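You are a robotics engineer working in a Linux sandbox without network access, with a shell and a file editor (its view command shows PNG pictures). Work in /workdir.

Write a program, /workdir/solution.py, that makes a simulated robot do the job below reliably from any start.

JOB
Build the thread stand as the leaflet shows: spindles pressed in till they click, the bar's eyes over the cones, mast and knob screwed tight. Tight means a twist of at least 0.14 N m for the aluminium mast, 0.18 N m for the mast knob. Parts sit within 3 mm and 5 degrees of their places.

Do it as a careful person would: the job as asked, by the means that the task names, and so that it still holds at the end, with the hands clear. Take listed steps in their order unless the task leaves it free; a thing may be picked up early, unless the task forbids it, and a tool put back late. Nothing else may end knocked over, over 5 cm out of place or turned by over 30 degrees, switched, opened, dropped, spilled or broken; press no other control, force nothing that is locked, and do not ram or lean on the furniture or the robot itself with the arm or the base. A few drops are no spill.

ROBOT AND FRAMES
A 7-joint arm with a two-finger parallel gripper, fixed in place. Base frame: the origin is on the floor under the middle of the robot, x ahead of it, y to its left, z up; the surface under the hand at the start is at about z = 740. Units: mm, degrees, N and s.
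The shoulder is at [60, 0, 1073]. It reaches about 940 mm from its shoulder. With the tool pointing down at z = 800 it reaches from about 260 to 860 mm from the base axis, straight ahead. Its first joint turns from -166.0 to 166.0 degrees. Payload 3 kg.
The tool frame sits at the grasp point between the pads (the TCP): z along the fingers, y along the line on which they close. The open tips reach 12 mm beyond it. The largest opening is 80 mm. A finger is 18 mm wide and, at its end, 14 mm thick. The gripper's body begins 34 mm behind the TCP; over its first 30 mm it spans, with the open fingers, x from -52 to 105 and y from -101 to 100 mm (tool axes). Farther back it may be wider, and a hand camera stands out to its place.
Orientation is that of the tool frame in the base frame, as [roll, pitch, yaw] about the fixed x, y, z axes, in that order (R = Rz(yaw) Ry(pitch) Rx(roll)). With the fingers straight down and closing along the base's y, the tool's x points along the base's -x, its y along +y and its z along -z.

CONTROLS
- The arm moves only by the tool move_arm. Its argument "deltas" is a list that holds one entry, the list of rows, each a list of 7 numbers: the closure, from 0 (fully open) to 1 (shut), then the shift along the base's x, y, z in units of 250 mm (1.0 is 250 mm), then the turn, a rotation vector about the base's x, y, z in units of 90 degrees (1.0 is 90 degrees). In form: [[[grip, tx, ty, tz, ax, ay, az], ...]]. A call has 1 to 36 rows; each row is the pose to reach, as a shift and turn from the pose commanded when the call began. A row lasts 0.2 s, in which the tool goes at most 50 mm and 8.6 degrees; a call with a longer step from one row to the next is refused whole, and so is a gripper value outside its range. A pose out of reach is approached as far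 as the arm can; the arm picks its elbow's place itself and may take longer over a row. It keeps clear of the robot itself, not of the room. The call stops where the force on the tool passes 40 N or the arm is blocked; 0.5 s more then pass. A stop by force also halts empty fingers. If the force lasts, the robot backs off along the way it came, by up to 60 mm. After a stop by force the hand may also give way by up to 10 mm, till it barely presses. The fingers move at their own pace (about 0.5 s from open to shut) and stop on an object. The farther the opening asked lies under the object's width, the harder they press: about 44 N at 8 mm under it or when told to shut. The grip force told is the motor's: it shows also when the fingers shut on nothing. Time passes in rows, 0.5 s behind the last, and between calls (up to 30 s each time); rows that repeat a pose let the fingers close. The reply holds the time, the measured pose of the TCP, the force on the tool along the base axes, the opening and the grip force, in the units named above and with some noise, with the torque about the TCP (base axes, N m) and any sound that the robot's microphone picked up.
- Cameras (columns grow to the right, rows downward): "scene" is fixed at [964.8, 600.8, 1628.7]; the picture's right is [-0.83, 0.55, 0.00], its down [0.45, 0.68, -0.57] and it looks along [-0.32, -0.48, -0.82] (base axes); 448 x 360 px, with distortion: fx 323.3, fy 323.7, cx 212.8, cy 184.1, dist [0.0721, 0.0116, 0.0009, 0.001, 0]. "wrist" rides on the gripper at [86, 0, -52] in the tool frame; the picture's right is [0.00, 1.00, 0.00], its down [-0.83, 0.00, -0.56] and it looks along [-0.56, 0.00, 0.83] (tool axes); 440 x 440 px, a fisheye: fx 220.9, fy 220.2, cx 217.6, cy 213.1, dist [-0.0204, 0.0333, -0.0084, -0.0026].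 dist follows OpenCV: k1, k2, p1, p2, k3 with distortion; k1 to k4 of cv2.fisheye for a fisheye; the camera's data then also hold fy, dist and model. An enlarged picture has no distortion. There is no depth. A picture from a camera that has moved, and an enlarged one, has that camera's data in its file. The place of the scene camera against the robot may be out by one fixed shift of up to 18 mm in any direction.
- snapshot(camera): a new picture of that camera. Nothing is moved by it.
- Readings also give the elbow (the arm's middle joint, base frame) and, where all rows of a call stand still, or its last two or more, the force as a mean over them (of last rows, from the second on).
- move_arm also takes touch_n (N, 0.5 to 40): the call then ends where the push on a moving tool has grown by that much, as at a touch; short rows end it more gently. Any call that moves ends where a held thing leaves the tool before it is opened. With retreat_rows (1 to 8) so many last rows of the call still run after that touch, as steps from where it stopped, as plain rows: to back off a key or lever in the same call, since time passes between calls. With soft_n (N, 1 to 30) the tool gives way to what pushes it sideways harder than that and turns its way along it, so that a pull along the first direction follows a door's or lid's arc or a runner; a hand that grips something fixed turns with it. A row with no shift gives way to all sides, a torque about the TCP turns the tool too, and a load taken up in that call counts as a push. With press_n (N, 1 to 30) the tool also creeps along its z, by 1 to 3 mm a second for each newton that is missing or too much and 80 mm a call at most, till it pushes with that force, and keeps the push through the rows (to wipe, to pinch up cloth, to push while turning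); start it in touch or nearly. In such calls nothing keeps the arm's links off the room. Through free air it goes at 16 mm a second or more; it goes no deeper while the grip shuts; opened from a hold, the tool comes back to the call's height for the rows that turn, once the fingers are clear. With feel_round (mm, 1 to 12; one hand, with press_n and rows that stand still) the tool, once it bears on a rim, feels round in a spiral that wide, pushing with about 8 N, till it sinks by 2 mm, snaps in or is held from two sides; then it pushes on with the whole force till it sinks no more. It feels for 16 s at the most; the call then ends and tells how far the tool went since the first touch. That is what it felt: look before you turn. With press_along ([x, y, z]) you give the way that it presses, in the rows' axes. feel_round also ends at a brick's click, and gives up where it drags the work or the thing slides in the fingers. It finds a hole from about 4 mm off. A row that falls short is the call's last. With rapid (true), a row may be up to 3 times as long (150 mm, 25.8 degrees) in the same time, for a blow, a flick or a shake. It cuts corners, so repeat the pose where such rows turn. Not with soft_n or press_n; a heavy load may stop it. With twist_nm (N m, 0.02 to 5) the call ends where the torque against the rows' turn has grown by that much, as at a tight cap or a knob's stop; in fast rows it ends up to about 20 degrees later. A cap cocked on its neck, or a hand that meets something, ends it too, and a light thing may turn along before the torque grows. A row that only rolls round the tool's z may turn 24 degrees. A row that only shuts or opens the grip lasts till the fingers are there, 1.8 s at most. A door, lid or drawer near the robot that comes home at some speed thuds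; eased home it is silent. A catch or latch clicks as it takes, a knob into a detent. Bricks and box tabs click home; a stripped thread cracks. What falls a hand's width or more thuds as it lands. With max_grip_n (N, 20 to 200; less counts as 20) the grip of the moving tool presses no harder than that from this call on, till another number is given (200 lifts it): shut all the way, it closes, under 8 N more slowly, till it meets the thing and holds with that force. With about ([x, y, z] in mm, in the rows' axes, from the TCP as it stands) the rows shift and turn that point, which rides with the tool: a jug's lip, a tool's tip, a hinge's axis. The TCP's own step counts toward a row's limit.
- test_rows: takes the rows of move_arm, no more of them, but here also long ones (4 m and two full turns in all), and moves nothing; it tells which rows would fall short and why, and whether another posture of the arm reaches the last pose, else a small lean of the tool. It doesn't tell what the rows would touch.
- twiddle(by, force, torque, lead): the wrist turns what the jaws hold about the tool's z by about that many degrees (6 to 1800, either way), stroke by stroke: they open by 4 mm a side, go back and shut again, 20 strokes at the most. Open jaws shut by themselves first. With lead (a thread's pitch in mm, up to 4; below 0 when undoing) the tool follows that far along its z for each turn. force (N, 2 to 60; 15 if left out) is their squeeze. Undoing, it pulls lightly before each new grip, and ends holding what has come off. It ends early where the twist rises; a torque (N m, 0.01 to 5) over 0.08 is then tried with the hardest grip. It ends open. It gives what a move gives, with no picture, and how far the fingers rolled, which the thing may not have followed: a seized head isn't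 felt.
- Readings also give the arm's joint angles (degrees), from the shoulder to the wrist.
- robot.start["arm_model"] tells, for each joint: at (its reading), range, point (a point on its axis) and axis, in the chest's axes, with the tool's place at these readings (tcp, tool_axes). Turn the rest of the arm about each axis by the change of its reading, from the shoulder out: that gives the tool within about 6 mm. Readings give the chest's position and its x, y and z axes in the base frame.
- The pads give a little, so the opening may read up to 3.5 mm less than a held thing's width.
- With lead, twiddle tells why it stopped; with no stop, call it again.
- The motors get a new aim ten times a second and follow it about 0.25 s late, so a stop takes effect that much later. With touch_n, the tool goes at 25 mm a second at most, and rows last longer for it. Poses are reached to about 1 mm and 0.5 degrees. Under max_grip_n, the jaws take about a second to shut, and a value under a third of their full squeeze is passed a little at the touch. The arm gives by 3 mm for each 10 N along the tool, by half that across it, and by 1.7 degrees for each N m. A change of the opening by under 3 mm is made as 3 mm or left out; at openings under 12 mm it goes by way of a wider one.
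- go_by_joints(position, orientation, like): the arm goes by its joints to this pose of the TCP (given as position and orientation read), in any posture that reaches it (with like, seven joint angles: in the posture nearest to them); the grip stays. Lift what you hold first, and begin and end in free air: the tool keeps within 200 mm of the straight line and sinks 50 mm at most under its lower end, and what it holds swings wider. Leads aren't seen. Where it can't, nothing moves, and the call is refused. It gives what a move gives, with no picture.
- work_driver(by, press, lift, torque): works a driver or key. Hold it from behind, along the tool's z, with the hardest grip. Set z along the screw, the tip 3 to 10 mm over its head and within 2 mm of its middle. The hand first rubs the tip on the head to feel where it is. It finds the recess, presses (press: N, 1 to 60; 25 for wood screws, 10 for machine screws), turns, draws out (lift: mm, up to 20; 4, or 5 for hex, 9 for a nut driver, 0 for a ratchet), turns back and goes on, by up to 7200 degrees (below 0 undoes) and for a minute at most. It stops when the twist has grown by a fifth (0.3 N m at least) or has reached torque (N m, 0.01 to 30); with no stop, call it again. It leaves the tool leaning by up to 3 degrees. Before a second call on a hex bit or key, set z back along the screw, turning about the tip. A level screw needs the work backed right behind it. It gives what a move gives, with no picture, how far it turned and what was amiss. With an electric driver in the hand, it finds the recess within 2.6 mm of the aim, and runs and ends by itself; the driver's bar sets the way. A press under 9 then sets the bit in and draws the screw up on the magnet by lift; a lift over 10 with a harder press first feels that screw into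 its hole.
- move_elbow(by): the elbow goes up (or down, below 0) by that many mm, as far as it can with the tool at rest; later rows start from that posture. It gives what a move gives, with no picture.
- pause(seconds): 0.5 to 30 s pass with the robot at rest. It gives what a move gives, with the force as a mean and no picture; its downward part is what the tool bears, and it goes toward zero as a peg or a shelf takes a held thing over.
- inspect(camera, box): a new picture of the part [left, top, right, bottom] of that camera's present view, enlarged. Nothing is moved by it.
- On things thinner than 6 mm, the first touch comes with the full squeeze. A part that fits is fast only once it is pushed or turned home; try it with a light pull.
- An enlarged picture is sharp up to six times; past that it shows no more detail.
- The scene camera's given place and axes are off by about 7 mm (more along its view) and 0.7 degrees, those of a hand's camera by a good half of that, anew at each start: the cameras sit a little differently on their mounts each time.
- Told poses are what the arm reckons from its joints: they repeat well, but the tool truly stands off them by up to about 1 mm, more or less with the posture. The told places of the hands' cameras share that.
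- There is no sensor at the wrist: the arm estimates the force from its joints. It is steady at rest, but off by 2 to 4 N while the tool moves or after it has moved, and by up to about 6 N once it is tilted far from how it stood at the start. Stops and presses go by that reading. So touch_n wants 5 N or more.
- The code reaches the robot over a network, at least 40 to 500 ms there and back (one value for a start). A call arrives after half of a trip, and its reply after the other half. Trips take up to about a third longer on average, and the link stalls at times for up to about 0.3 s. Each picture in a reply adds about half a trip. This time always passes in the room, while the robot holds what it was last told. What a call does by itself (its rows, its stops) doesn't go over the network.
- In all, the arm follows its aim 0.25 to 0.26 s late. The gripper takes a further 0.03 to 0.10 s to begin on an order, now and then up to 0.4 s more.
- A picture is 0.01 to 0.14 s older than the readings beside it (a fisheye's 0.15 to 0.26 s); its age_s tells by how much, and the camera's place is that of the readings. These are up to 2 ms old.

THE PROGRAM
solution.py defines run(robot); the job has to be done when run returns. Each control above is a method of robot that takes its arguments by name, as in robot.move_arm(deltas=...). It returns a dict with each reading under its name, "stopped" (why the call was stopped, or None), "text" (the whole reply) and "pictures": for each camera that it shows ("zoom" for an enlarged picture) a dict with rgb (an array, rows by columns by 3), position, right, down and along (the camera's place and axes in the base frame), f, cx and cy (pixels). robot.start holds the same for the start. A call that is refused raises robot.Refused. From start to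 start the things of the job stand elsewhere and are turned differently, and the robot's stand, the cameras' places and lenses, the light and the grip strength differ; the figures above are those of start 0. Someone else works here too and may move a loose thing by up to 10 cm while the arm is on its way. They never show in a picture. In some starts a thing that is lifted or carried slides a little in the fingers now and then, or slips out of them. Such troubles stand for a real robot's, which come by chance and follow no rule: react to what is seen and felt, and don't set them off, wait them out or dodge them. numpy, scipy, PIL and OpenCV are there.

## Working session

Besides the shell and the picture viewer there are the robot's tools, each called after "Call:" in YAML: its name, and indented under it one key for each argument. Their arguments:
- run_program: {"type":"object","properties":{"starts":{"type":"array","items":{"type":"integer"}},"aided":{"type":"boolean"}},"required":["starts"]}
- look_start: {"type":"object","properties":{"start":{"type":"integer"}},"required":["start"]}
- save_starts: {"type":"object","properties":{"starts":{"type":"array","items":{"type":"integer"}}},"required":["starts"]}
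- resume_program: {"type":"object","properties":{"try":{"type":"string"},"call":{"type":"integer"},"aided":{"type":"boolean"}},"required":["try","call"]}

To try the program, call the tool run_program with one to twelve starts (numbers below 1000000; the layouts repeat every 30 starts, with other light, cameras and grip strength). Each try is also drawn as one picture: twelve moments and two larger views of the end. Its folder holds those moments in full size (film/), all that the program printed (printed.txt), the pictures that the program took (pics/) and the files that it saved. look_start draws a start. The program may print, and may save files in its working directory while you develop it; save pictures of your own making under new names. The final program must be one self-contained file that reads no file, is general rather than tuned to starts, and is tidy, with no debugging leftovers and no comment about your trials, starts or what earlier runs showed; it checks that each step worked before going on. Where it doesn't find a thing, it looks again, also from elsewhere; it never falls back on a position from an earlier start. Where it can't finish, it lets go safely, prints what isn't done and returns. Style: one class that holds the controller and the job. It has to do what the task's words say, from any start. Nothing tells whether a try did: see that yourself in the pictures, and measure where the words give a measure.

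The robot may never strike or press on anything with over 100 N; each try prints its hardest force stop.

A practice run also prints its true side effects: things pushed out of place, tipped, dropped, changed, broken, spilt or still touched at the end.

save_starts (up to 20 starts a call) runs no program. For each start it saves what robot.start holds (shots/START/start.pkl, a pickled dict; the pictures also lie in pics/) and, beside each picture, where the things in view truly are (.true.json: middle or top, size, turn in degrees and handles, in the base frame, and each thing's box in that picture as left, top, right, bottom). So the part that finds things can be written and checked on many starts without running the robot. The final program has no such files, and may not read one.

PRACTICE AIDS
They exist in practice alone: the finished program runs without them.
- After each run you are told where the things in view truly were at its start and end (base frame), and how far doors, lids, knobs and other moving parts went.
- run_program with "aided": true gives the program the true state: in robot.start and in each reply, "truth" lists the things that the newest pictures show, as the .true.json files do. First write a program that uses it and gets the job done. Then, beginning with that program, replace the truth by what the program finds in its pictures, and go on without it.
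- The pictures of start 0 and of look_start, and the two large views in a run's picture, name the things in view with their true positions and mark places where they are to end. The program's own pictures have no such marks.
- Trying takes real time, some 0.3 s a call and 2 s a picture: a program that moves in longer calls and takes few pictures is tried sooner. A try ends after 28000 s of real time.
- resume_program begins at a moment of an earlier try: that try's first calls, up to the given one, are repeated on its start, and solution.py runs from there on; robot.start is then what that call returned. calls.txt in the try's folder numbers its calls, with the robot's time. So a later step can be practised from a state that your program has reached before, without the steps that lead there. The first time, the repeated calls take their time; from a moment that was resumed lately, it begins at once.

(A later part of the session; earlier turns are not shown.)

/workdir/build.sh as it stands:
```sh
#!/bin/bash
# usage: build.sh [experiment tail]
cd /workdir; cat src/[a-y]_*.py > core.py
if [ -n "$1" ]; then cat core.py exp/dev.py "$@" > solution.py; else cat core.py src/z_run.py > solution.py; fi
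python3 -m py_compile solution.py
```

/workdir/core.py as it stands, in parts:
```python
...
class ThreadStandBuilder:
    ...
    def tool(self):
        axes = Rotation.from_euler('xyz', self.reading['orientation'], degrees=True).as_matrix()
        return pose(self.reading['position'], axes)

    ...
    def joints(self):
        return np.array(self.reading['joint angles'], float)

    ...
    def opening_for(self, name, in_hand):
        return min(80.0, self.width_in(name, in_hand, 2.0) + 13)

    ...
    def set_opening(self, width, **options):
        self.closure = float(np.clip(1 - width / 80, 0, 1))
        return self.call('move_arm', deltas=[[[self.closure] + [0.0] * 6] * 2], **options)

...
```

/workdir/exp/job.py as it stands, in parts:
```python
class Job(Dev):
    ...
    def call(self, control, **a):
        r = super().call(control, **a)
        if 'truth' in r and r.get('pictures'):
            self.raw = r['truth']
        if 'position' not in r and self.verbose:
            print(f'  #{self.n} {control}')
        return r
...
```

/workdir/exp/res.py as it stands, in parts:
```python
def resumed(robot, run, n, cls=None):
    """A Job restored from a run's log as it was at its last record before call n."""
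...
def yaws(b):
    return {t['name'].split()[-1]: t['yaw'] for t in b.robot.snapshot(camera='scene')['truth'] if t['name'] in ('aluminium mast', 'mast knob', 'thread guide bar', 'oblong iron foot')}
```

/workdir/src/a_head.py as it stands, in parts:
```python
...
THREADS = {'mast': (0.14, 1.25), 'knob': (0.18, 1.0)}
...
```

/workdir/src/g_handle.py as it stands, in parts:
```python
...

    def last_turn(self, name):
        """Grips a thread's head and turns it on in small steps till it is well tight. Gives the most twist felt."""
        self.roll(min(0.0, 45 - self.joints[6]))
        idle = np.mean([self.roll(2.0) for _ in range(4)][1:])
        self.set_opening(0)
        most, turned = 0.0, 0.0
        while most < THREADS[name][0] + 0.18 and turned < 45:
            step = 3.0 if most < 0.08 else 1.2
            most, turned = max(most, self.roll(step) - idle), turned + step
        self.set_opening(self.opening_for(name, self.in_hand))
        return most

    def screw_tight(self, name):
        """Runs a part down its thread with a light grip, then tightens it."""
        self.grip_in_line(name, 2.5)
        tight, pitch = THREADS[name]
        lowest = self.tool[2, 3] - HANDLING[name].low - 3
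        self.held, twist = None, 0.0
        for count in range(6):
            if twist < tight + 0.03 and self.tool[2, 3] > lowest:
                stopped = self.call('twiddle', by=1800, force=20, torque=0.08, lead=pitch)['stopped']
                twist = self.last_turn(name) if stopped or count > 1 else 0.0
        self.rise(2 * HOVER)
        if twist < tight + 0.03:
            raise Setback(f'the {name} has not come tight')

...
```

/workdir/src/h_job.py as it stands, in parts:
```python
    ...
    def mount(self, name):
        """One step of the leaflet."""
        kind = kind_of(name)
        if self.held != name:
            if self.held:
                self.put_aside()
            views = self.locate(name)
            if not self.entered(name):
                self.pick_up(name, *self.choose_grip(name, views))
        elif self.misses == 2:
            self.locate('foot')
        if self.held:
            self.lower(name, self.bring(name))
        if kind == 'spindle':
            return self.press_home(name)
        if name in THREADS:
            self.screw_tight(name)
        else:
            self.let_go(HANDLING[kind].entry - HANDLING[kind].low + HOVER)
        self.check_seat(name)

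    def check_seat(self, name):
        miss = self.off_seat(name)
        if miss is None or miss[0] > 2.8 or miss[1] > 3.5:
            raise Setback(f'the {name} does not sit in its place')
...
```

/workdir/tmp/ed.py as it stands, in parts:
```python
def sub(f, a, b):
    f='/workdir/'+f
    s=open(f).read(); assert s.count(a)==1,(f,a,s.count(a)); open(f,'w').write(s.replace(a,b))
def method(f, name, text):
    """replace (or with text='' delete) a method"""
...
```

```bash
cd /workdir && cat exp/dev.py exp/job.py exp/res.py exp/x.py; ls tmp runs; cat tmp/ed.py tmp/off.py tmp/sum.sh tmp/yaws.py
```

```text
import pickle, time
from PIL import Image
np.set_printoptions(precision=2, suppress=True, linewidth=170)
class Dev(ThreadStandBuilder):
    verbose = True
    n = 0
    def call(self, control, **a):
        r = super().call(control, **a)
        self.n += 1
        if self.verbose and 'position' in r:
            known = ('clock', 'position', 'orientation', 'force', 'wrist_torque', 'gripper_width', 'finger_force', 'joint angles', 'elbow', 'chest', 'mean force', 'joints allow')
            extra = [l for l in r['text'].splitlines() if not l.startswith(known)]
            print(f"  #{self.n} {control} { {k: v for k, v in a.items() if k != 'deltas'} or ''} p{r['position']} d{np.round(np.array(r['position']) - self.aim[:3, 3] - (250 * np.array(a['deltas'][0][-1][1:4]) if 'deltas' in a and not r['stopped'] and 'press_n' not in a else 0), 1)} F{r.get('mean force', r['force'])} T{r['wrist_torque']} w{r['gripper_width']} g{r['finger_force']}", *extra)
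        return r
    def truth(self):
        return self.call('snapshot', camera='scene')['truth']
    def shot(self, name, P=None, size=100, camera='wrist'):
        if P is None:
            pic = self.call('snapshot', camera=camera)['pictures'][camera]
        else:
            c = self.robot.start['pictures'][camera]
            if camera == 'wrist':
                l = (np.array(P) - self.tool[:3, 3]) @ self.tool[:3, :3] - CAMERA_AT
                v = np.array([l[1], l @ [-0.8265, 0, -0.5629], l @ CAMERA_ALONG]); r = np.hypot(v[0], v[1]) + 1e-9
                uv = v[:2] / r * np.arctan2(r, v[2])
            else:
                l = np.array(P) - c['position']; v = np.array([l @ c['right'], l @ c['down'], l @ c['along']]); uv = v[:2] / v[2]
            u = uv * c['f'] + (c['cx'], c['cy']); h = size / 2 / np.linalg.norm(v) * c['f']
            H, W = c['rgb'].shape[:2]
            pic = self.call('inspect', camera=camera, box=[int(max(0, u[0] - h)), int(max(0, u[1] - h)), int(min(W, u[0] + h)), int(min(H, u[1] + h))])['pictures']['zoom']
        d = dict(pic); d['tool'] = self.tool; d['w'] = self.opening
        pickle.dump(d, open(name + '.pkl', 'wb')); Image.fromarray(pic['rgb']).save(name + '.png')
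NAMES={'oblong iron foot':'foot','red thread cone':'red cone','blue thread cone':'blue cone','thread guide bar':'bar','aluminium mast':'mast','mast knob':'knob','thread stand leaflet':'leaflet','mast board':'rack','cone board':'tray','wooden spindle':'spindle','cone holder':'holder'}
def truth_poses(tr):
    out={}
    for t in tr:
        n=NAMES.get(t['name'])
        if not n: continue
        R=yawed(float(t['yaw'])); c=np.array(t['centre']); h=t['size'][2]
        if n in('spindle','holder'):
            if any(k.endswith(n) and np.linalg.norm(apply(v,[[0,0,h/2]])[0]-c)<8 for k,v in out.items()): continue
            n=('second ' if 'first '+n in out else 'first ')+n
        out[n]=pose(c-R@[0,96.5 if n=='leaflet' else 0,h/2],R)
    return out


class Job(Dev):
    true = {}
    raw = []
    saved = []
    def call(self, control, **a):
        r = super().call(control, **a)
        if 'truth' in r and r.get('pictures'):
            self.raw = r['truth']
        if 'position' not in r and self.verbose:
            print(f'  #{self.n} {control}')
        return r
    def err(self, name):
        if name not in self.things: return 'unknown'
        c = self.centre(name); k = kind_of(name)
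        cands = [t for t in self.raw if kind_of(NAMES.get(t['name'], '?')) == k and (k != 'cone' or NAMES[t['name']] == name)]
        s = f'at {c} tilt {angle_between(self.things[name][:3, 2], UP):.1f} yaw {bearing_of(self.things[name][:3, 0]):.1f}'
        if not cands: return s
        t = min(cands, key=lambda t: np.linalg.norm(c - t['centre']))
        return s + f" err {c - t['centre']} true yaw {t['yaw']}"
    def say(self, *a):
        print(f"[{self.reading['clock']:.0f}s cpu {time.process_time():.0f}]", *a)
    def refine(self, name, views):
        ok = super().refine(name, views)
        self.say('refine', name, ok, [round(float(self.score(name, self.things[name][None], [v])[0]), 2) for v in views], self.err(name))
        self.keep('refine', name, views)
        return ok
    def keep(self, what, name, views):
        self.saved.append(dict(what=what, name=name, n=self.n, things=dict(self.things), error=self.camera_error.copy(), truth=self.raw, held=self.held, in_hand=self.in_hand, tool=self.tool, joints=self.joints, built=list(self.built), picked=self.picked and tuple(self.picked), misses=self.misses,
                               views=[{k: (v if k != 'maps' else {}) for k, v in view.items()} for view in views]))
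    def close_up(self, *a, **k):
        self.last = super().close_up(*a, **k)
        self.recent.append(self.last)
        return self.last
    recent = []
    def check_hold(self):
        before = self.in_hand.copy(); self.recent = []
        try:
            super().check_hold()
        finally:
            d = self.in_hand @ np.linalg.inv(before)
            self.things[self.held] = self.tool @ self.in_hand
            self.say('check_hold', self.held, 'shift', d[:3, 3], 'turn', turn_vector(d[:3, :3]), 'score', round(float(self.score(self.held, self.things[self.held][None], [self.last], 0.3)[0]), 2), self.err(self.held))
            self.keep('hold', self.held, self.recent); self.saved[-1]['before'] = before; self.recent = []
    def held_pose(self, name, views, swings):
        where, sc = super().held_pose(name, views, swings)
        a = np.linalg.inv(self.tool) @ where @ np.linalg.inv(self.picked.in_hand)
        print('       seen %.2f' % sc, len(swings), a[:3, 3], turn_vector(a[:3, :3]))
        return where, sc
    def search(self, name, views):
        where, sc = super().search(name, views)
        self.say('search', name, round(float(sc), 2), None if where is None else (apply(where, [self.middle(name)])[0], where[:3, 2]))
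        return where, sc
    def survey(self):
        super().survey()
        for n in self.things: self.say('survey', n, self.err(n) if n not in ('leaflet',) else self.things[n][:3, 3])
        self.keep('survey', None, self.overviews)
    def calibrate(self):
        super().calibrate()
        self.say('calibrated', self.camera_error, self.err('foot'))
        self.keep('calibrated', None, [])
    def take(self, name, tool, in_hand, views=()):
        g = np.linalg.inv(in_hand)
        self.say('take', name, 'point', g[:3, 3], 'tilt', round(float(angle_between(g[:3, 2], -UP)), 1), 'tool', tool[:3, 3], 'lean', self.split(tool))
        super().take(name, tool, in_hand, views)
    def mount(self, name):
        self.say('MOUNT', name)
        super().mount(name)
    def make_ready(self, name):
        self.say('make_ready', name)
        super().make_ready(name)
    def lower(self, name, goal):
        self.say('lower', name, goal[:3, 3], self.split(goal), 'foot', self.err('foot'))
        super().lower(name, goal)
    def off_seat(self, name):
        r = super().off_seat(name)
        self.say('off_seat', name, r)
        return r
    def put_down(self, tool):
        self.say('put_down', self.held, (tool @ self.in_hand)[:3, 3])
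        super().put_down(tool)


def run(robot):
    job = Job(robot)
    try:
        job.run()
    finally:
        job.say('END')
        pickle.dump(dict(saved=job.saved, start={k: v for k, v in robot.start.items()}), open('log.pkl', 'wb'))


def resumed(robot, run, n, cls=None):
    """A Job restored from a run's log as it was at its last record before call n."""
    import glob
    D = pickle.load(open(glob.glob(f'/workdir/runs/{run}*/log.pkl')[0], 'rb'))
    now = robot.start
    class Proxy:
        start = D['start']
        def __getattr__(self, k): return getattr(robot, k)
    b = (cls or Job)(Proxy())
    e = [e for e in D['saved'] if e['n'] <= n][-1]
    b.things = dict(e['things']); b.camera_error = e['error'].copy(); b.held = e['held']; b.in_hand = e['in_hand']; b.built = list(e['built'])
    b.picked = e.get('picked') and Pick(*e['picked']); b.misses = e.get('misses', 0)
    b.floor = TABLE; b.calibrated = True; b.n = n
    surveys = [s['views'] for s in D['saved'] if s['what'] == 'survey' and s['n'] <= n]
    b.first_overviews, b.overviews = surveys[0], surveys[-1]
    b.reading = now; b.aim = b.tool
    b.closure = 1.0 if now['finger_force'] > 5 else float(np.clip(1 - now['gripper_width'] / 80, 0, 1))
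    return b
def yaws(b):
    return {t['name'].split()[-1]: t['yaw'] for t in b.robot.snapshot(camera='scene')['truth'] if t['name'] in ('aluminium mast', 'mast knob', 'thread guide bar', 'oblong iron foot')}
def run(robot):
    b = resumed(robot, '016_start19', 273); b.held = None; b.verbose = False
    roll = b.roll
    def logged(a):
        t = roll(a); print(f'roll {a:.1f} yaw {b.reading["orientation"][2]} twist {t:.2f} w{b.opening}', yaws(b) if b.closure == 1 else ''); return t
    b.roll = logged
    print(yaws(b))
    r = b.call('twiddle', by=1800, force=20, torque=0.08, lead=1.0); print(r['stopped'], r['text'][-60:], yaws(b), b.joints)
    print('most', b.last_turn('knob'), yaws(b))
    print('most', b.last_turn('knob'), yaws(b))
    b.set_opening(0)
    for i in range(12): b.roll(-2.0)
runs:
001_start0
003_start2
004_start0
005_start0
006_start0
007_start0
008_start0
009_start0
010_start1
010_start4
010_start7
011_start10
011_start12
011_start15
011_start18
011_start19
011_start3
011_start6
011_start8
011_start9
012_start0
013_start0
014_start7
014_start8
015_start0
015_start1
015_start2
015_start5
016_start12
016_start19
016_start6
017_start19
018_start19

tmp:
a.png
a_bar.png
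a_cone.png
a_holder.png
a_knob.png
a_mast.png
a_spindle.png
b.png
c.png
c1.py
cal.pkl
cal.py
col.py
cols.pkl
core_old.py
ed.py
grid.py
h1.py
h2.py
h3.py
h4.py
holds.pkl
ik.py
ls.py
o1
o2
off.py
p0.png
p1.png
p1.py
p2.png
p2.py
p3.png
p3.py
p4.png
p4.py
p5.png
p5.py
p6.py
p7.py
prof.py
prof2.py
r1.py
s
show.py
solution_job.py
sum.sh
t1.py
t10.py
t11.py
t12.py
t13.py
t14.py
t15.py
t16.py
t2.py
t3.py
t4.py
t5.py
t6.py
t7.py
t8.py
t9.py
v1.py
v2.py
v3.py
v4.py
v5.py
v6.py
v7.py
v8.py
v9.py
w1.pkl
w10.pkl
w12.pkl
w15.pkl
w18.pkl
w19.pkl
w3.pkl
w4.pkl
w6.pkl
w7.pkl
w8.pkl
w9.pkl
x.npy
yaws.py
def sub(f, a, b):
    f='/workdir/'+f
    s=open(f).read(); assert s.count(a)==1,(f,a,s.count(a)); open(f,'w').write(s.replace(a,b))
def method(f, name, text):
    """replace (or with text='' delete) a method"""
    import re
    f='/workdir/'+f
    s=open(f).read()
    m=re.search(r'(    @\w+\n)?    def %s\(.*?(?=\n\n    (?:@|def |# ---)|\n*\Z)'%name, s, re.S)
    assert m,(f,name)
    text=text.strip('\n')
    s=s[:m.start()]+text+s[m.end():] if text else s[:m.start()]+s[m.end()+2:]
    open(f,'w').write(s)
import pickle,sys,glob,numpy as np,cv2,time
sys.path.insert(0,'/workdir'); sys.path.insert(0,'/workdir/tmp')
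from core import *
import core
from show import tile
from PIL import Image
np.set_printoptions(precision=2, suppress=True, linewidth=190)
NAMES={'oblong iron foot':'foot','red thread cone':'red cone','blue thread cone':'blue cone','thread guide bar':'bar','aluminium mast':'mast','mast knob':'knob','thread stand leaflet':'leaflet','mast board':'rack','cone board':'tray','wooden spindle':'spindle','cone holder':'holder'}
STARTS=[1,3,4,6,7,8,9,10,12,15,18,19]
def truths(tr):
    out={}
    for t in tr:
        n=NAMES.get(t['name'])
        if not n: continue
        c=np.array(t['centre'])
        if n in('spindle','holder'):
            if any(k.endswith(n) and np.linalg.norm(np.array(v['centre'])-c)<8 for k,v in out.items()): continue
            n=('second ' if 'first '+n in out else 'first ')+n
        out[n]=t
    return out
def tpose(n,t):
    R=yawed(float(t['yaw'])); return pose(np.array(t['centre'])-R@[0,96.5 if n=='leaflet' else 0,t['size'][2]/2],R)
class R:
    pass
def load(s):
    D=pickle.load(open(glob.glob(f'/workdir/runs/01[01]_start{s}/data.pkl')[0],'rb'))
    r=R(); r.start=dict(D['start'],pictures={}); b=ThreadStandBuilder(r); b.lenses=D['lenses']
    D['T']=truths(D['truth'])
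    return b,D
def draw(b,view,items,scale=2):
    im=cv2.resize(view['rgb'],None,fx=scale,fy=scale,interpolation=cv2.INTER_CUBIC); im=np.clip(im*(110/np.median(im)),0,255).astype(np.uint8)
    for n,P in items:
        pts,d,shown=(p[0] for p in b.outline(n,P[None],view)); px,_=b.project(view,pts); ok=b.open_pixels(view,n)[b.pixel_index(view,px)]&shown
        for i in np.flatnonzero(ok):
            c=tuple(int(round(v*16)) for v in (px[i]+.5)*scale-.5); cv2.circle(im,c,20 if i<len(d) else 28,(255,0,255) if i<len(d) else (0,255,255),-1,cv2.LINE_AA,4)
    return im
def loadlog(run):
    D=pickle.load(open(glob.glob(f'/workdir/runs/{run}*/log.pkl')[0],'rb'))
    r=R(); r.start=dict(D['start']); b=ThreadStandBuilder(r)
    return b,D['saved']
def restore(b,e):
    b.things=dict(e['things']); b.camera_error=e['error'].copy(); b.held=e['held']; b.in_hand=e['in_hand']; b.built=list(e['built']); b.floor=TABLE
    b.reading=dict(b.reading); b.reading['position']=e['tool'][:3,3]; b.reading['orientation']=Rotation.from_matrix(e['tool'][:3,:3]).as_euler('xyz',degrees=True); b.reading['joint angles']=e['joints']
    if e['views']: b.reading['gripper_width']=e['views'][-1]['opening']
#!/bin/bash
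# summary of a run's log
for d in "$@"; do echo "== $d"; grep -E "Setback|MOUNT|check_hold|take |put_down|off_seat|False|Not done|is built|END|calibrated|Error" $d/printed.txt | sed -e 's/np.float64//g; s/array//g; s/  */ /g; s/ cpu / c/' | cut -c1-${W:-170}; done
from off import *
for run in sys.argv[1:]:
    b,S=loadlog(run); line=[]; last=None
    for e in S:
        T=truths(e['truth'])
        if 'mast' in T and abs(T['mast']['centre'][2]-858)<1.5:
            cur=tuple(round(T[k]['yaw']) if k in T and (k!='bar' or T[k]['centre'][2]==941) else None for k in('foot','mast','bar'))
            if cur!=last and None not in cur[:2]: line.append(f"#{e['n']}{cur}"); last=cur
    print(run,' '.join(line))
```

```bash
cd /workdir && sed -n 85,125p src/b_motion.py; cat runs/018_start19/printed.txt | cut -c1-200 | head -80
```

```text
            if elbow_up:
                slopes[:, 2] = 0
            normal = np.swapaxes(slopes, 1, 2) @ slopes + 1e-4 * np.eye(6)
            step = np.degrees(slopes @ np.linalg.solve(normal, miss[..., None]))[..., 0]
            joints = joints + step / np.maximum(1, np.abs(step).max(axis=1, keepdims=True) / 30)
        if elbow_up:
            joints[:, 6] = (joints[:, 6] - self.joint_range[6].mean() + 180) % 360 + self.joint_range[6].mean() - 180
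        room = np.minimum(joints - self.joint_range[:, 0], self.joint_range[:, 1] - joints).min(axis=1)
        stretched, folded = joints[:, 3] - 36, 145 - joints[:, 5]
        return joints, np.where(np.abs(miss).max(axis=1) < 0.002, np.minimum.reduce([room, stretched, folded]), -90)

    def postures(self, goals):
        """Elbow-up joint angles for tool poses, with the degrees left to the nearest limit."""
        wrists = goals[:, :3, 3] - 200 * goals[:, :3, 2] - self.joint_points[0]
        bearing = bearing_of(wrists)
        seeds = np.tile([0.0, 20, 0, 100, 0, 60, 0], (len(goals), 1))
        seeds[:, 0], seeds[:, 6] = bearing, bearing + 180 - self.split(goals)[1]
        return self.converge(self.converge(seeds, goals, 10, elbow_up=True)[0], goals, 3)

    @staticmethod
    def split(poses):
        """A tool's orientation as the swing of its z from straight down, and the yaw before that swing."""
        lean = swing(-UP, poses[..., :3, 2])
        level = np.swapaxes(turn(lean), -1, -2) @ poses[..., :3, :3]
        return lean, bearing_of(level[..., 0])

    # ------------------------------------------------------------------ clearance

    def around(self):
        """The things that are not in the hand."""
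        return {name: where for name, where in self.things.items() if name != self.held}

    def clearance(self, tools, joints=None, opening=None, load=None, things=None, cap=30.0):
        """For each tool pose, the gap from hand, load (points in the tool frame) and arm to all around."""
        finger = self.finger_skin + (0, (self.opening if opening is None else opening) / 2, 0)
        own = np.vstack([self.hand_skin, finger, finger * (1, -1, 1)] + ([] if load is None else [load]))
        groups = grouped(own)
        middles = groups.mean(axis=1)
        centres, radii = apply(tools, middles), np.linalg.norm(groups - middles[:, None], axis=2).max(axis=1)
        gaps = np.minimum(cap, (tools[:, 2, :3] @ own.T).min(axis=1) + tools[:, 2, 3] - self.floor)
        if joints is not None:
{'foot': 176.0, 'bar': 177.0, 'mast': 96.0, 'knob': -164.0}
the twist at the wrist rose to the torque asked for stopped: the twist at the wrist rose to the torque asked for {'foot': 176.0, 'bar': -174.0, 'mast': 105.0, 'knob': -100.0} [ 26.4  24.4  20.3 103.2 
roll 0.0 yaw -115.6 twist 0.06 w44.6 
roll 2.0 yaw -117.9 twist 0.06 w44.6 
roll 2.0 yaw -119.8 twist 0.03 w44.6 
roll 2.0 yaw -121.7 twist -0.02 w44.6 
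roll 2.0 yaw -124.0 twist 0.00 w44.6 
roll 3.0 yaw -126.3 twist 0.22 w28.7 {'foot': 176.0, 'bar': -176.0, 'mast': 103.0, 'knob': -103.0}
roll 1.2 yaw -127.5 twist 0.23 w28.7 {'foot': 176.0, 'bar': -178.0, 'mast': 102.0, 'knob': -104.0}
roll 1.2 yaw -128.7 twist 0.28 w28.7 {'foot': 176.0, 'bar': -179.0, 'mast': 100.0, 'knob': -105.0}
roll 1.2 yaw -129.9 twist 0.26 w28.7 {'foot': 176.0, 'bar': -180.0, 'mast': 99.0, 'knob': -106.0}
roll 1.2 yaw -131.1 twist 0.26 w28.7 {'foot': 176.0, 'bar': 179.0, 'mast': 98.0, 'knob': -108.0}
roll 1.2 yaw -132.3 twist 0.23 w28.7 {'foot': 176.0, 'bar': 178.0, 'mast': 97.0, 'knob': -109.0}
roll 1.2 yaw -133.4 twist 0.27 w28.7 {'foot': 176.0, 'bar': 177.0, 'mast': 96.0, 'knob': -110.0}
roll 1.2 yaw -134.3 twist 0.45 w28.7 {'foot': 176.0, 'bar': 176.0, 'mast': 95.0, 'knob': -111.0}
most 0.44598354099103843 {'foot': 176.0, 'bar': 176.0, 'mast': 95.0, 'knob': -111.0}
roll 0.0 yaw -135.3 twist 0.10 w42.9 
roll 2.0 yaw -137.2 twist 0.11 w42.9 
roll 2.0 yaw -139.0 twist 0.09 w42.9 
roll 2.0 yaw -141.0 twist 0.09 w42.9 
roll 2.0 yaw -143.1 twist 0.09 w42.9 
roll 3.0 yaw -145.5 twist 0.48 w29.0 {'foot': 176.0, 'bar': 176.0, 'mast': 95.0, 'knob': -111.0}
most 0.3895397735356361 {'foot': 176.0, 'bar': 176.0, 'mast': 95.0, 'knob': -111.0}
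roll -2.0 yaw -144.8 twist -0.13 w29.0 {'foot': 176.0, 'bar': 178.0, 'mast': 97.0, 'knob': -110.0}
roll -2.0 yaw -142.8 twist -0.18 w29.0 {'foot': 176.0, 'bar': 180.0, 'mast': 99.0, 'knob': -108.0}
roll -2.0 yaw -140.8 twist -0.17 w29.0 {'foot': 176.0, 'bar': -179.0, 'mast': 101.0, 'knob': -106.0}
roll -2.0 yaw -138.6 twist -0.12 w29.0 {'foot': 176.0, 'bar': -176.0, 'mast': 103.0, 'knob': -103.0}
roll -2.0 yaw -136.6 twist -0.13 w29.0 {'foot': 176.0, 'bar': -174.0, 'mast': 105.0, 'knob': -101.0}
roll -2.0 yaw -134.4 twist -0.16 w29.0 {'foot': 176.0, 'bar': -172.0, 'mast': 107.0, 'knob': -99.0}
roll -2.0 yaw -132.6 twist -0.11 w29.0 {'foot': 176.0, 'bar': -171.0, 'mast': 108.0, 'knob': -98.0}
roll -2.0 yaw -130.4 twist -0.19 w29.0 {'foot': 176.0, 'bar': -168.0, 'mast': 111.0, 'knob': -95.0}
roll -2.0 yaw -128.6 twist -0.17 w29.0 {'foot': 176.0, 'bar': -167.0, 'mast': 112.0, 'knob': -93.0}
roll -2.0 yaw -126.5 twist -0.19 w29.0 {'foot': 176.0, 'bar': -165.0, 'mast': 114.0, 'knob': -91.0}
roll -2.0 yaw -124.4 twist -0.15 w29.0 {'foot': 176.0, 'bar': -163.0, 'mast': 117.0, 'knob': -89.0}
roll -2.0 yaw -122.3 twist -0.10 w29.0 {'foot': 176.0, 'bar': -160.0, 'mast': 119.0, 'knob': -87.0}
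```

```bash
cd /workdir && cat > exp/x.py <<'EOF'
def run(robot):
    b = resumed(robot, '016_start19', 273); b.held = None; b.verbose = False
    roll = b.roll
    def logged(a):
        t = roll(a); y = yaws(b); print(f'roll {a:.1f} yaw {b.reading["orientation"][2]} twist {t:.2f} w{b.opening} z{b.tool[2,3]:.1f} Fz{b.reading["force"][2]}', y.get('mast'), y.get('knob'), y.get('knob', 0) - y.get('mast', 0)); return t
    b.roll = logged
    print(yaws(b))
    r = b.call('twiddle', by=240, force=20, torque=0.08, lead=1.0); print(r['stopped'], r['text'][-60:], yaws(b), b.joints)
    b.roll(min(0.0, 0 - b.joints[6]))
    for i in range(3): b.roll(2.0)
    b.set_opening(0)
    for i in range(70):
        y = yaws(b); rel = y['knob'] - y['mast']
        t = b.roll(6.0 if rel > -178 else 1.5)
        if t > 0.62: break
    print(b.heard)
EOF
./build.sh exp/job.py exp/res.py exp/x.py
```

```text
(no output)
```

Call:
resume_program:
  try: "016_start19"
  call: 273
  aided: true

```text
start 19: the program ran to its end; ended at 951 s after 156 calls; force stops 0; side effects: cone knob is still touched; picture: runs/019_start19/film.png
truly, at the start (base frame, mm): oblong iron foot middle [520.0, 453.0, 757.0], turned 177.0 degrees; cone holder middle [810.0, 221.0, 764.0], turned -78.0 degrees; red thread cone middle [637.0, 106.0, 762.0], turned -35.0 degrees; cone holder middle [675.0, 359.0, 763.0], turned 157.0 degrees; blue thread cone middle [519.0, 370.0, 763.0], turned 105.0 degrees; thread guide bar middle [370.0, 646.0, 760.0], turned 129.0 degrees; wooden spindle middle [328.0, 555.0, 800.0], turned 129.0 degrees; wooden spindle middle [290.0, 601.0, 800.0], turned 129.0 degrees; aluminium mast middle [245.0, 657.0, 844.0], turned 129.0 degrees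; mast knob middle [346.0, 602.0, 756.0], turned -89.0 degrees; thread stand leaflet middle [348.0, 253.0, 873.0], turned 134.0 degrees
truly, at the end (base frame, mm): oblong iron foot middle [520.0, 453.0, 757.0], turned 176.0 degrees; cone holder middle [462.0, 456.0, 786.0], turned 114.0 degrees; red thread cone middle [578.0, 448.0, 825.0], turned -154.0 degrees; cone holder middle [578.0, 448.0, 786.0], turned 43.0 degrees; blue thread cone middle [463.0, 456.0, 825.0], turned 154.0 degrees; thread guide bar middle [519.0, 452.0, 941.0], turned 176.0 degrees; wooden spindle middle [462.0, 456.0, 809.0], turned 113.0 degrees; aluminium mast middle [520.0, 453.0, 858.0], turned 95.0 degrees; mast knob middle [520.0, 453.0, 953.0], turned -120.0 degrees; thread stand leaflet middle [348.0, 253.0, 873.0], turned 134.0 degrees; mast board middle [319.0, 637.0, 754.0], turned 129.0 degrees; cone board middle [722.0, 248.0, 744.0], turned 141.0 degrees
0.06 w28.7 z961.9 Fz-0.4 96.0 -94.0 -190.0
roll 1.5 yaw -175.9 twist 0.04 w28.7 z961.9 Fz-0.1 96.0 -95.0 -191.0
roll 1.5 yaw -177.5 twist 0.06 w28.7 z961.9 Fz0.7 96.0 -97.0 -193.0
roll 1.5 yaw -178.9 twist 0.05 w28.7 z961.8 Fz1.2 96.0 -98.0 -194.0
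roll 1.5 yaw 179.6 twist 0.14 w28.7 z961.8 Fz0.6 96.0 -100.0 -196.0
roll 1.5 yaw 178.1 twist 0.21 w28.7 z961.8 Fz-0.2 96.0 -101.0 -197.0
roll 1.5 yaw 176.9 twist 0.16 w28.7 z961.8 Fz-0.3 96.0 -102.0 -198.0
roll 1.5 yaw 175.0 twist 0.09 w28.7 z961.8 Fz0.4 95.0 -104.0 -199.0
roll 1.5 yaw 173.9 twist 0.11 w28.7 z961.8 Fz0.1 95.0 -105.0 -200.0
roll 1.5 yaw 172.4 twist 0.25 w28.7 z961.8 Fz1.1 95.0 -107.0 -202.0
roll 1.5 yaw 170.9 twist 0.24 w28.7 z961.8 Fz0.5 95.0 -108.0 -203.0
roll 1.5 yaw 169.6 twist 0.30 w28.7 z961.8 Fz-0.5 95.0 -109.0 -204.0
roll 1.5 yaw 167.9 twist 0.25 w28.7 z961.8 Fz-0.5 95.0 -111.0 -206.0
roll 1.5 yaw 166.5 twist 0.32 w28.7 z961.8 Fz1.5 95.0 -112.0 -207.0
roll 1.5 yaw 165.0 twist 0.35 w28.7 z961.8 Fz1.4 95.0 -114.0 -209.0
roll 1.5 yaw 163.5 twist 0.44 w28.7 z961.8 Fz1.5 95.0 -115.0 -210.0
roll 1.5 yaw 162.2 twist 0.46 w28.7 z961.8 Fz0.9 95.0 -116.0 -211.0
roll 1.5 yaw 160.7 twist 0.51 w28.7 z961.9 Fz0.2 95.0 -117.0 -212.0
roll 1.5 yaw 159.2 twist 0.53 w28.7 z961.9 Fz0.2 95.0 -118.0 -213.0
roll 1.5 yaw 157.9 twist 0.46 w28.7 z961.9 Fz0.0 95.0 -118.0 -213.0
roll 1.5 yaw 156.3 twist 0.50 w29.0 z961.9 Fz0.0 95.0 -119.0 -214.0
roll 1.5 yaw 154.7 twist 0.48 w29.0 z961.9 Fz0.3 95.0 -119.0 -214.0
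roll 1.5 yaw 153.0 twist 0.47 w29.0 z961.9 Fz-0.6 95.0 -119.0 -214.0
roll 1.5 yaw 151.6 twist 0.51 w29.0 z961.9 Fz-0.1 95.0 -119.0 -214.0
roll 1.5 yaw 150.0 twist 0.45 w29.0 z961.9 Fz0.7 95.0 -119.0 -214.0
roll 1.5 yaw 148.4 twist 0.42 w29.0 z961.9 Fz1.3 95.0 -119.0 -214.0
roll 1.5 yaw 146.9 twist 0.37 w29.0 z961.9 Fz0.6 95.0 -119.0 -214.0
roll 1.5 yaw 145.4 twist 0.41 w29.0 z961.9 Fz1.2 95.0 -120.0 -215.0
roll 1.5 yaw 143.8 twist 0.37 w28.7 z961.9 Fz0.3 95.0 -120.0 -215.0
roll 1.5 yaw 142.2 twist 0.25 w28.7 z961.9 Fz1.0 95.0 -120.0 -215.0
roll 1.5 yaw 140.7 twist 0.28 w28.7 z962.2 Fz-0.4 95.0 -120.0 -215.0
roll 1.5 yaw 139.0 twist 0.13 w28.4 z962.2 Fz0.6 95.0 -120.0 -215.0
roll 1.5 yaw 137.8 twist 0.28 w28.4 z962.2 Fz0.8 95.0 -120.0 -215.0
roll 1.5 yaw 136.3 twist 0.43 w28.4 z962.2 Fz0.4 95.0 -120.0 -215.0
roll 1.5 yaw 135.0 twist 0.45 w28.4 z962.2 Fz0.8 95.0 -120.0 -215.0
roll 1.5 yaw 133.7 twist 0.55 w28.4 z962.2 Fz0.5 95.0 -120.0 -215.0
roll 1.5 yaw 132.3 twist 0.64 w28.4 z962.2 Fz1.9 95.0 -120.0 -215.0
```

```bash
cd /workdir
cat > tmp/e.py <<'EOF'
from ed import *
method('src/g_handle.py','last_turn','''
    def last_turn(self, name):
        """Grips a thread's head and turns it on in small steps till it is well tight. Gives the twist that it bore."""
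        self.roll(min(0.0, 45 - self.joints[6]))
        idle = np.mean([self.roll(2.0) for _ in range(4)][1:])
        self.set_opening(0)
        borne, twist, turned = 0.0, 0.0, 0.0
        while borne < THREADS[name][0] + 0.17 and turned < 45:
            step = 3.0 if max(borne, twist) < 0.08 else 1.2
            before, twist, turned = twist, self.roll(step) - idle, turned + step
            borne = max(borne, min(before, twist))
        self.set_opening(self.opening_for(name, self.in_hand))
        return borne
''')
sub('src/g_handle.py',"force=20, torque=0.08, lead=pitch","force=20, torque=tight + 0.07, lead=pitch")
sub('src/h_job.py',"""        self.check_seat(name)

    def check_seat""","""        self.check_seat(name)
        if name == 'knob':
            self.check_seat('bar')

    def check_seat""")
EOF
cd tmp && python3 e.py && cd .. && ./build.sh exp/job.py && grep -vE "^  #" runs/016_start6/printed.txt | cut -c1-200 | head -60
```

```text
[10s cpu 2] search leaflet 0.62 (array([289.81, 432.58, 872.5 ]), array([0., 0., 1.]))
[10s cpu 2] search foot 0.52 (array([506.18, 567.24, 757.5 ]), array([0., 0., 1.]))
[20s cpu 4] search leaflet 0.57 (array([290.17, 431.3 , 872.5 ]), array([0., 0., 1.]))
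[20s cpu 5] search tray 0.5 (array([312.22, 774.6 , 744.  ]), array([0., 0., 1.]))
[20s cpu 5] search other tray 0.33 (array([681.31, 403.79, 744.  ]), array([0., 0., 1.]))
[20s cpu 6] search foot 0.32 (array([505.1 , 565.98, 757.5 ]), array([0., 0., 1.]))
[20s cpu 10] search first holder 0.55 (array([697.94, 269.74, 754.79]), array([ 0.03, -0.2 ,  0.98]))
[20s cpu 14] search second holder 0.46 (array([669.07, 373.47, 761.72]), array([-0.06,  0.03,  1.  ]))
[20s cpu 15] search red cone 0.49 (array([599.85, 310.87, 780.37]), array([ 0.01, -0.05,  1.  ]))
[20s cpu 16] search blue cone 0.53 (array([505.69, 411.8 , 756.83]), array([-0.91,  0.37, -0.21]))
[20s cpu 17] search knob 0.65 (array([281.99, 644.59, 745.54]), array([-0.02, -0.07,  1.  ]))
[20s cpu 17] survey foot at [505.1  565.98 757.5 ] tilt 0.0 yaw 56.6 err [-3.9   0.98  0.5 ] true yaw 57.0
[20s cpu 17] survey leaflet [353.78 503.88 740.  ]
[20s cpu 17] survey rack at [312.22 774.6  754.  ] tilt 0.0 yaw 135.5
[20s cpu 17] survey first spindle at [330.57 693.43 800.5 ] tilt 0.0 yaw 135.5 err [-1.43 -0.57  0.5 ] true yaw 135.0
[20s cpu 17] survey second spindle at [287.79 735.5  800.5 ] tilt 0.0 yaw 135.5 err [-1.21 -0.5   0.5 ] true yaw 135.0
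[20s cpu 17] survey mast at [236.46 785.99 844.  ] tilt 0.0 yaw 135.5 err [-1.54 -1.01  0.  ] true yaw 135.0
[20s cpu 17] survey bar at [361.06 792.98 754.53] tilt 6.0 yaw 134.3 err [-1.94  2.98 -5.47] true yaw 135.0
[20s cpu 17] survey tray at [681.31 403.79 744.  ] tilt 0.0 yaw 134.4 err [-3.69  2.79  0.  ] true yaw 135.0
[20s cpu 17] survey first holder at [697.94 269.74 754.79] tilt 11.7 yaw 0.2 err [-1.06  3.74 -7.21] true yaw 168.0
[20s cpu 17] survey second holder at [669.07 373.47 761.72] tilt 3.8 yaw 0.0 err [-2.93  3.47 -2.28] true yaw -27.0
[20s cpu 17] survey red cone at [599.85 310.87 780.37] tilt 2.8 yaw 0.2 err [ -0.15   3.87 -11.63] true yaw -40.0
[20s cpu 17] survey blue cone at [505.69 411.8  756.83] tilt 101.9 yaw -17.5 err [-1.31  2.8  -5.17] true yaw -94.0
[20s cpu 17] survey knob at [281.99 644.59 745.54] tilt 3.9 yaw 0.2 err [-1.01  2.59 -2.46] true yaw 67.0
Setback: the foot does not show where it was.
[73s cpu 20] search foot 0.33 (array([503.51, 567.18, 757.5 ]), array([0., 0., 1.]))
[73s cpu 21] survey foot at [503.51 567.18 757.5 ] tilt 0.0 yaw 56.9 err [-5.49  2.18  0.5 ] true yaw 57.0
[73s cpu 21] survey leaflet [353.78 503.88 740.  ]
[73s cpu 21] survey rack at [312.22 774.6  754.  ] tilt 0.0 yaw 135.5
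[73s cpu 21] survey first spindle at [330.57 693.43 800.5 ] tilt 0.0 yaw 135.5 err [-1.43 -0.57  0.5 ] true yaw 135.0
[73s cpu 21] survey second spindle at [287.79 735.5  800.5 ] tilt 0.0 yaw 135.5 err [-1.21 -0.5   0.5 ] true yaw 135.0
[73s cpu 21] survey mast at [236.46 785.99 844.  ] tilt 0.0 yaw 135.5 err [-1.54 -1.01  0.  ] true yaw 135.0
[73s cpu 21] survey bar at [361.05 793.23 754.69] tilt 6.3 yaw 135.0 err [-1.95  3.23 -5.31] true yaw 135.0
[73s cpu 21] survey tray at [681.31 403.79 744.  ] tilt 0.0 yaw 134.4 err [-3.69  2.79  0.  ] true yaw 135.0
[73s cpu 21] survey first holder at [698.55 269.65 751.98] tilt 11.7 yaw 0.1 err [ -0.45   3.65 -10.02] true yaw 168.0
[73s cpu 21] survey second holder at [670.55 374.06 757.51] tilt 3.2 yaw 0.1 err [-1.45  4.06 -6.49] true yaw -27.0
[73s cpu 21] survey red cone at [599.85 310.87 780.37] tilt 2.8 yaw 0.2 err [ -0.15   3.87 -11.63] true yaw -40.0
[73s cpu 21] survey blue cone at [505.69 411.8  756.83] tilt 101.9 yaw -17.5 err [-1.31  2.8  -5.17] true yaw -94.0
[73s cpu 21] survey knob at [280.91 645.22 743.69] tilt 4.2 yaw 0.3 err [-2.09  3.22 -4.31] true yaw 67.0
Setback: the foot does not show where it was.
[89s cpu 23] search foot 0.32 (array([504.71, 568.05, 757.5 ]), array([0., 0., 1.]))
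[89s cpu 23] survey foot at [504.71 568.05 757.5 ] tilt 0.0 yaw 56.6 err [-4.29  3.05  0.5 ] true yaw 57.0
[89s cpu 23] survey leaflet [353.78 503.88 740.  ]
[89s cpu 23] survey rack at [312.22 774.6  754.  ] tilt 0.0 yaw 135.5
[89s cpu 23] survey first spindle at [330.57 693.43 800.5 ] tilt 0.0 yaw 135.5 err [-1.43 -0.57  0.5 ] true yaw 135.0
[89s cpu 23] survey second spindle at [287.79 735.5  800.5 ] tilt 0.0 yaw 135.5 err [-1.21 -0.5   0.5 ] true yaw 135.0
[89s cpu 23] survey mast at [236.46 785.99 844.  ] tilt 0.0 yaw 135.5 err [-1.54 -1.01  0.  ] true yaw 135.0
[89s cpu 23] survey bar at [360.38 793.57 755.26] tilt 5.6 yaw 134.5 err [-2.62  3.57 -4.74] true yaw 135.0
[89s cpu 23] survey tray at [681.31 403.79 744.  ] tilt 0.0 yaw 134.4 err [-3.69  2.79  0.  ] true yaw 135.0
[89s cpu 23] survey first holder at [698.39 269.5  752.13] tilt 12.9 yaw 0.2 err [-0.61  3.5  -9.87] true yaw 168.0
[89s cpu 23] survey second holder at [670.92 374.28 755.34] tilt 1.8 yaw 0.1 err [-1.08  4.28 -8.66] true yaw -27.0
[89s cpu 23] survey red cone at [599.32 311.44 779.06] tilt 1.5 yaw 0.1 err [ -0.68   4.44 -12.94] true yaw -40.0
[89s cpu 23] survey blue cone at [504.77 412.82 754.96] tilt 100.8 yaw -16.8 err [-2.23  3.82 -7.04] true yaw -94.0
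[89s cpu 23] survey knob at [280.91 645.22 743.69] tilt 4.2 yaw 0.3 err [-2.09  3.22 -4.31] true yaw 67.0
[113s cpu 26] calibrated [ 3.48  2.97 -6.37 -0.2  -0.15 -0.09] at [509.56 564.63 757.5 ] tilt 0.0 yaw 56.5 err [ 0.56 -0.37  0.5 ] true yaw 57.0
[113s cpu 26] make_ready first spindle
[113s cpu 26] make_ready second spindle
[113s cpu 26] make_ready mast
[113s cpu 27] make_ready first holder
[113s cpu 27] make_ready second holder
```

```bash
cd /workdir && ls runs/016_start6/pics | head -60 | tr '\n' ' '; head -40 runs/016_start6/calls.txt | cut -c1-150; cat mont.py
```

```text
000_scene.json 000_scene.png 000_wrist.json 000_wrist.png 005_zoom.json 005_zoom.png 006_wrist.json 006_wrist.png 009_zoom.json 009_zoom.png 011_zoom.json 011_zoom.png 014_zoom.json 014_zoom.png 017_zoom.json 017_zoom.png 019_zoom.json 019_zoom.png 023_zoom.json 023_zoom.png 026_zoom.json 026_zoom.png 033_zoom.json 033_zoom.png 036_zoom.json 036_zoom.png 039_zoom.json 039_zoom.png 042_zoom.json 042_zoom.png 044_zoom.json 044_zoom.png 048_zoom.json 048_zoom.png 050_zoom.json 050_zoom.png 053_zoom.json 053_zoom.png 055_zoom.json 055_zoom.png 058_zoom.json 058_zoom.png 060_zoom.json 060_zoom.png 063_zoom.json 063_zoom.png 066_zoom.json 066_zoom.png 070_zoom.json 070_zoom.png 076_zoom.json 076_zoom.png 086_zoom.json 086_zoom.png 087_zoom.json 087_zoom.png 094_zoom.json 094_zoom.png 096_zoom.json 096_zoom.png 1 3.4 s move_arm
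2 6.6 s move_arm
3 9.7 s move_arm
4 9.8 s inspect
5 9.8 s snapshot
6 14.5 s move_arm
7 14.5 s inspect
8 17.4 s move_arm
9 17.4 s inspect
10 20.2 s move_arm
11 20.3 s inspect
12 38.2 s move_arm
13 38.3 s inspect
14 43.1 s move_arm
15 43.1 s inspect
16 46.1 s move_arm
17 48.7 s move_arm
18 48.7 s inspect
19 52.9 s move_arm
20 53.0 s inspect
21 55.0 s move_elbow
22 59.0 s move_arm
23 63.0 s move_arm
24 66.8 s move_arm
25 66.8 s inspect
26 67.7 s move_elbow
27 70.5 s move_arm
28 70.5 s inspect
29 73.3 s move_arm
30 73.4 s inspect
31 78.9 s move_arm
32 78.9 s inspect
33 82.7 s move_arm
34 82.7 s inspect
35 83.6 s move_elbow
36 86.4 s move_arm
37 86.4 s inspect
38 89.3 s move_arm
39 89.4 s inspect
40 95.1 s move_arm
import sys
from PIL import Image
def mont(files,out,cols=2,scale=1):
    ims=[Image.open(f).convert('RGB') for f in files]
    w=max(i.width for i in ims);h=max(i.height for i in ims)
    w=int(w*scale);h=int(h*scale)
    rows=(len(ims)+cols-1)//cols
    M=Image.new('RGB',(w*cols,h*rows))
    for k,i in enumerate(ims):
        M.paste(i.resize((int(i.width*scale),int(i.height*scale)),Image.LANCZOS),((k%cols)*w,(k//cols)*h))
    M.save(out)
if __name__=='__main__':
    mont(sys.argv[4:],sys.argv[1],int(sys.argv[2]),float(sys.argv[3]))
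```

```bash
cd /workdir/runs/016_start6/pics && python3 /workdir/mont.py /workdir/tmp/a.png 4 0.85 017_zoom.png 019_zoom.png 023_zoom.png 026_zoom.png 039_zoom.png 053_zoom.png 055_zoom.png 058_zoom.png 060_zoom.png 063_zoom.png 009_zoom.png 011_zoom.png && cat 026_zoom.json
```

```text
{"position": [412.5, 657.8, 946.3], "right": [0.7034, 0.7108, 0.0018], "down": [0.5862, -0.5815, 0.5641], "along": [0.402, -0.3957, -0.8257], "f": 444.0, "cx": 221.4, "cy": 216.1, "age_s": 0.227}
```

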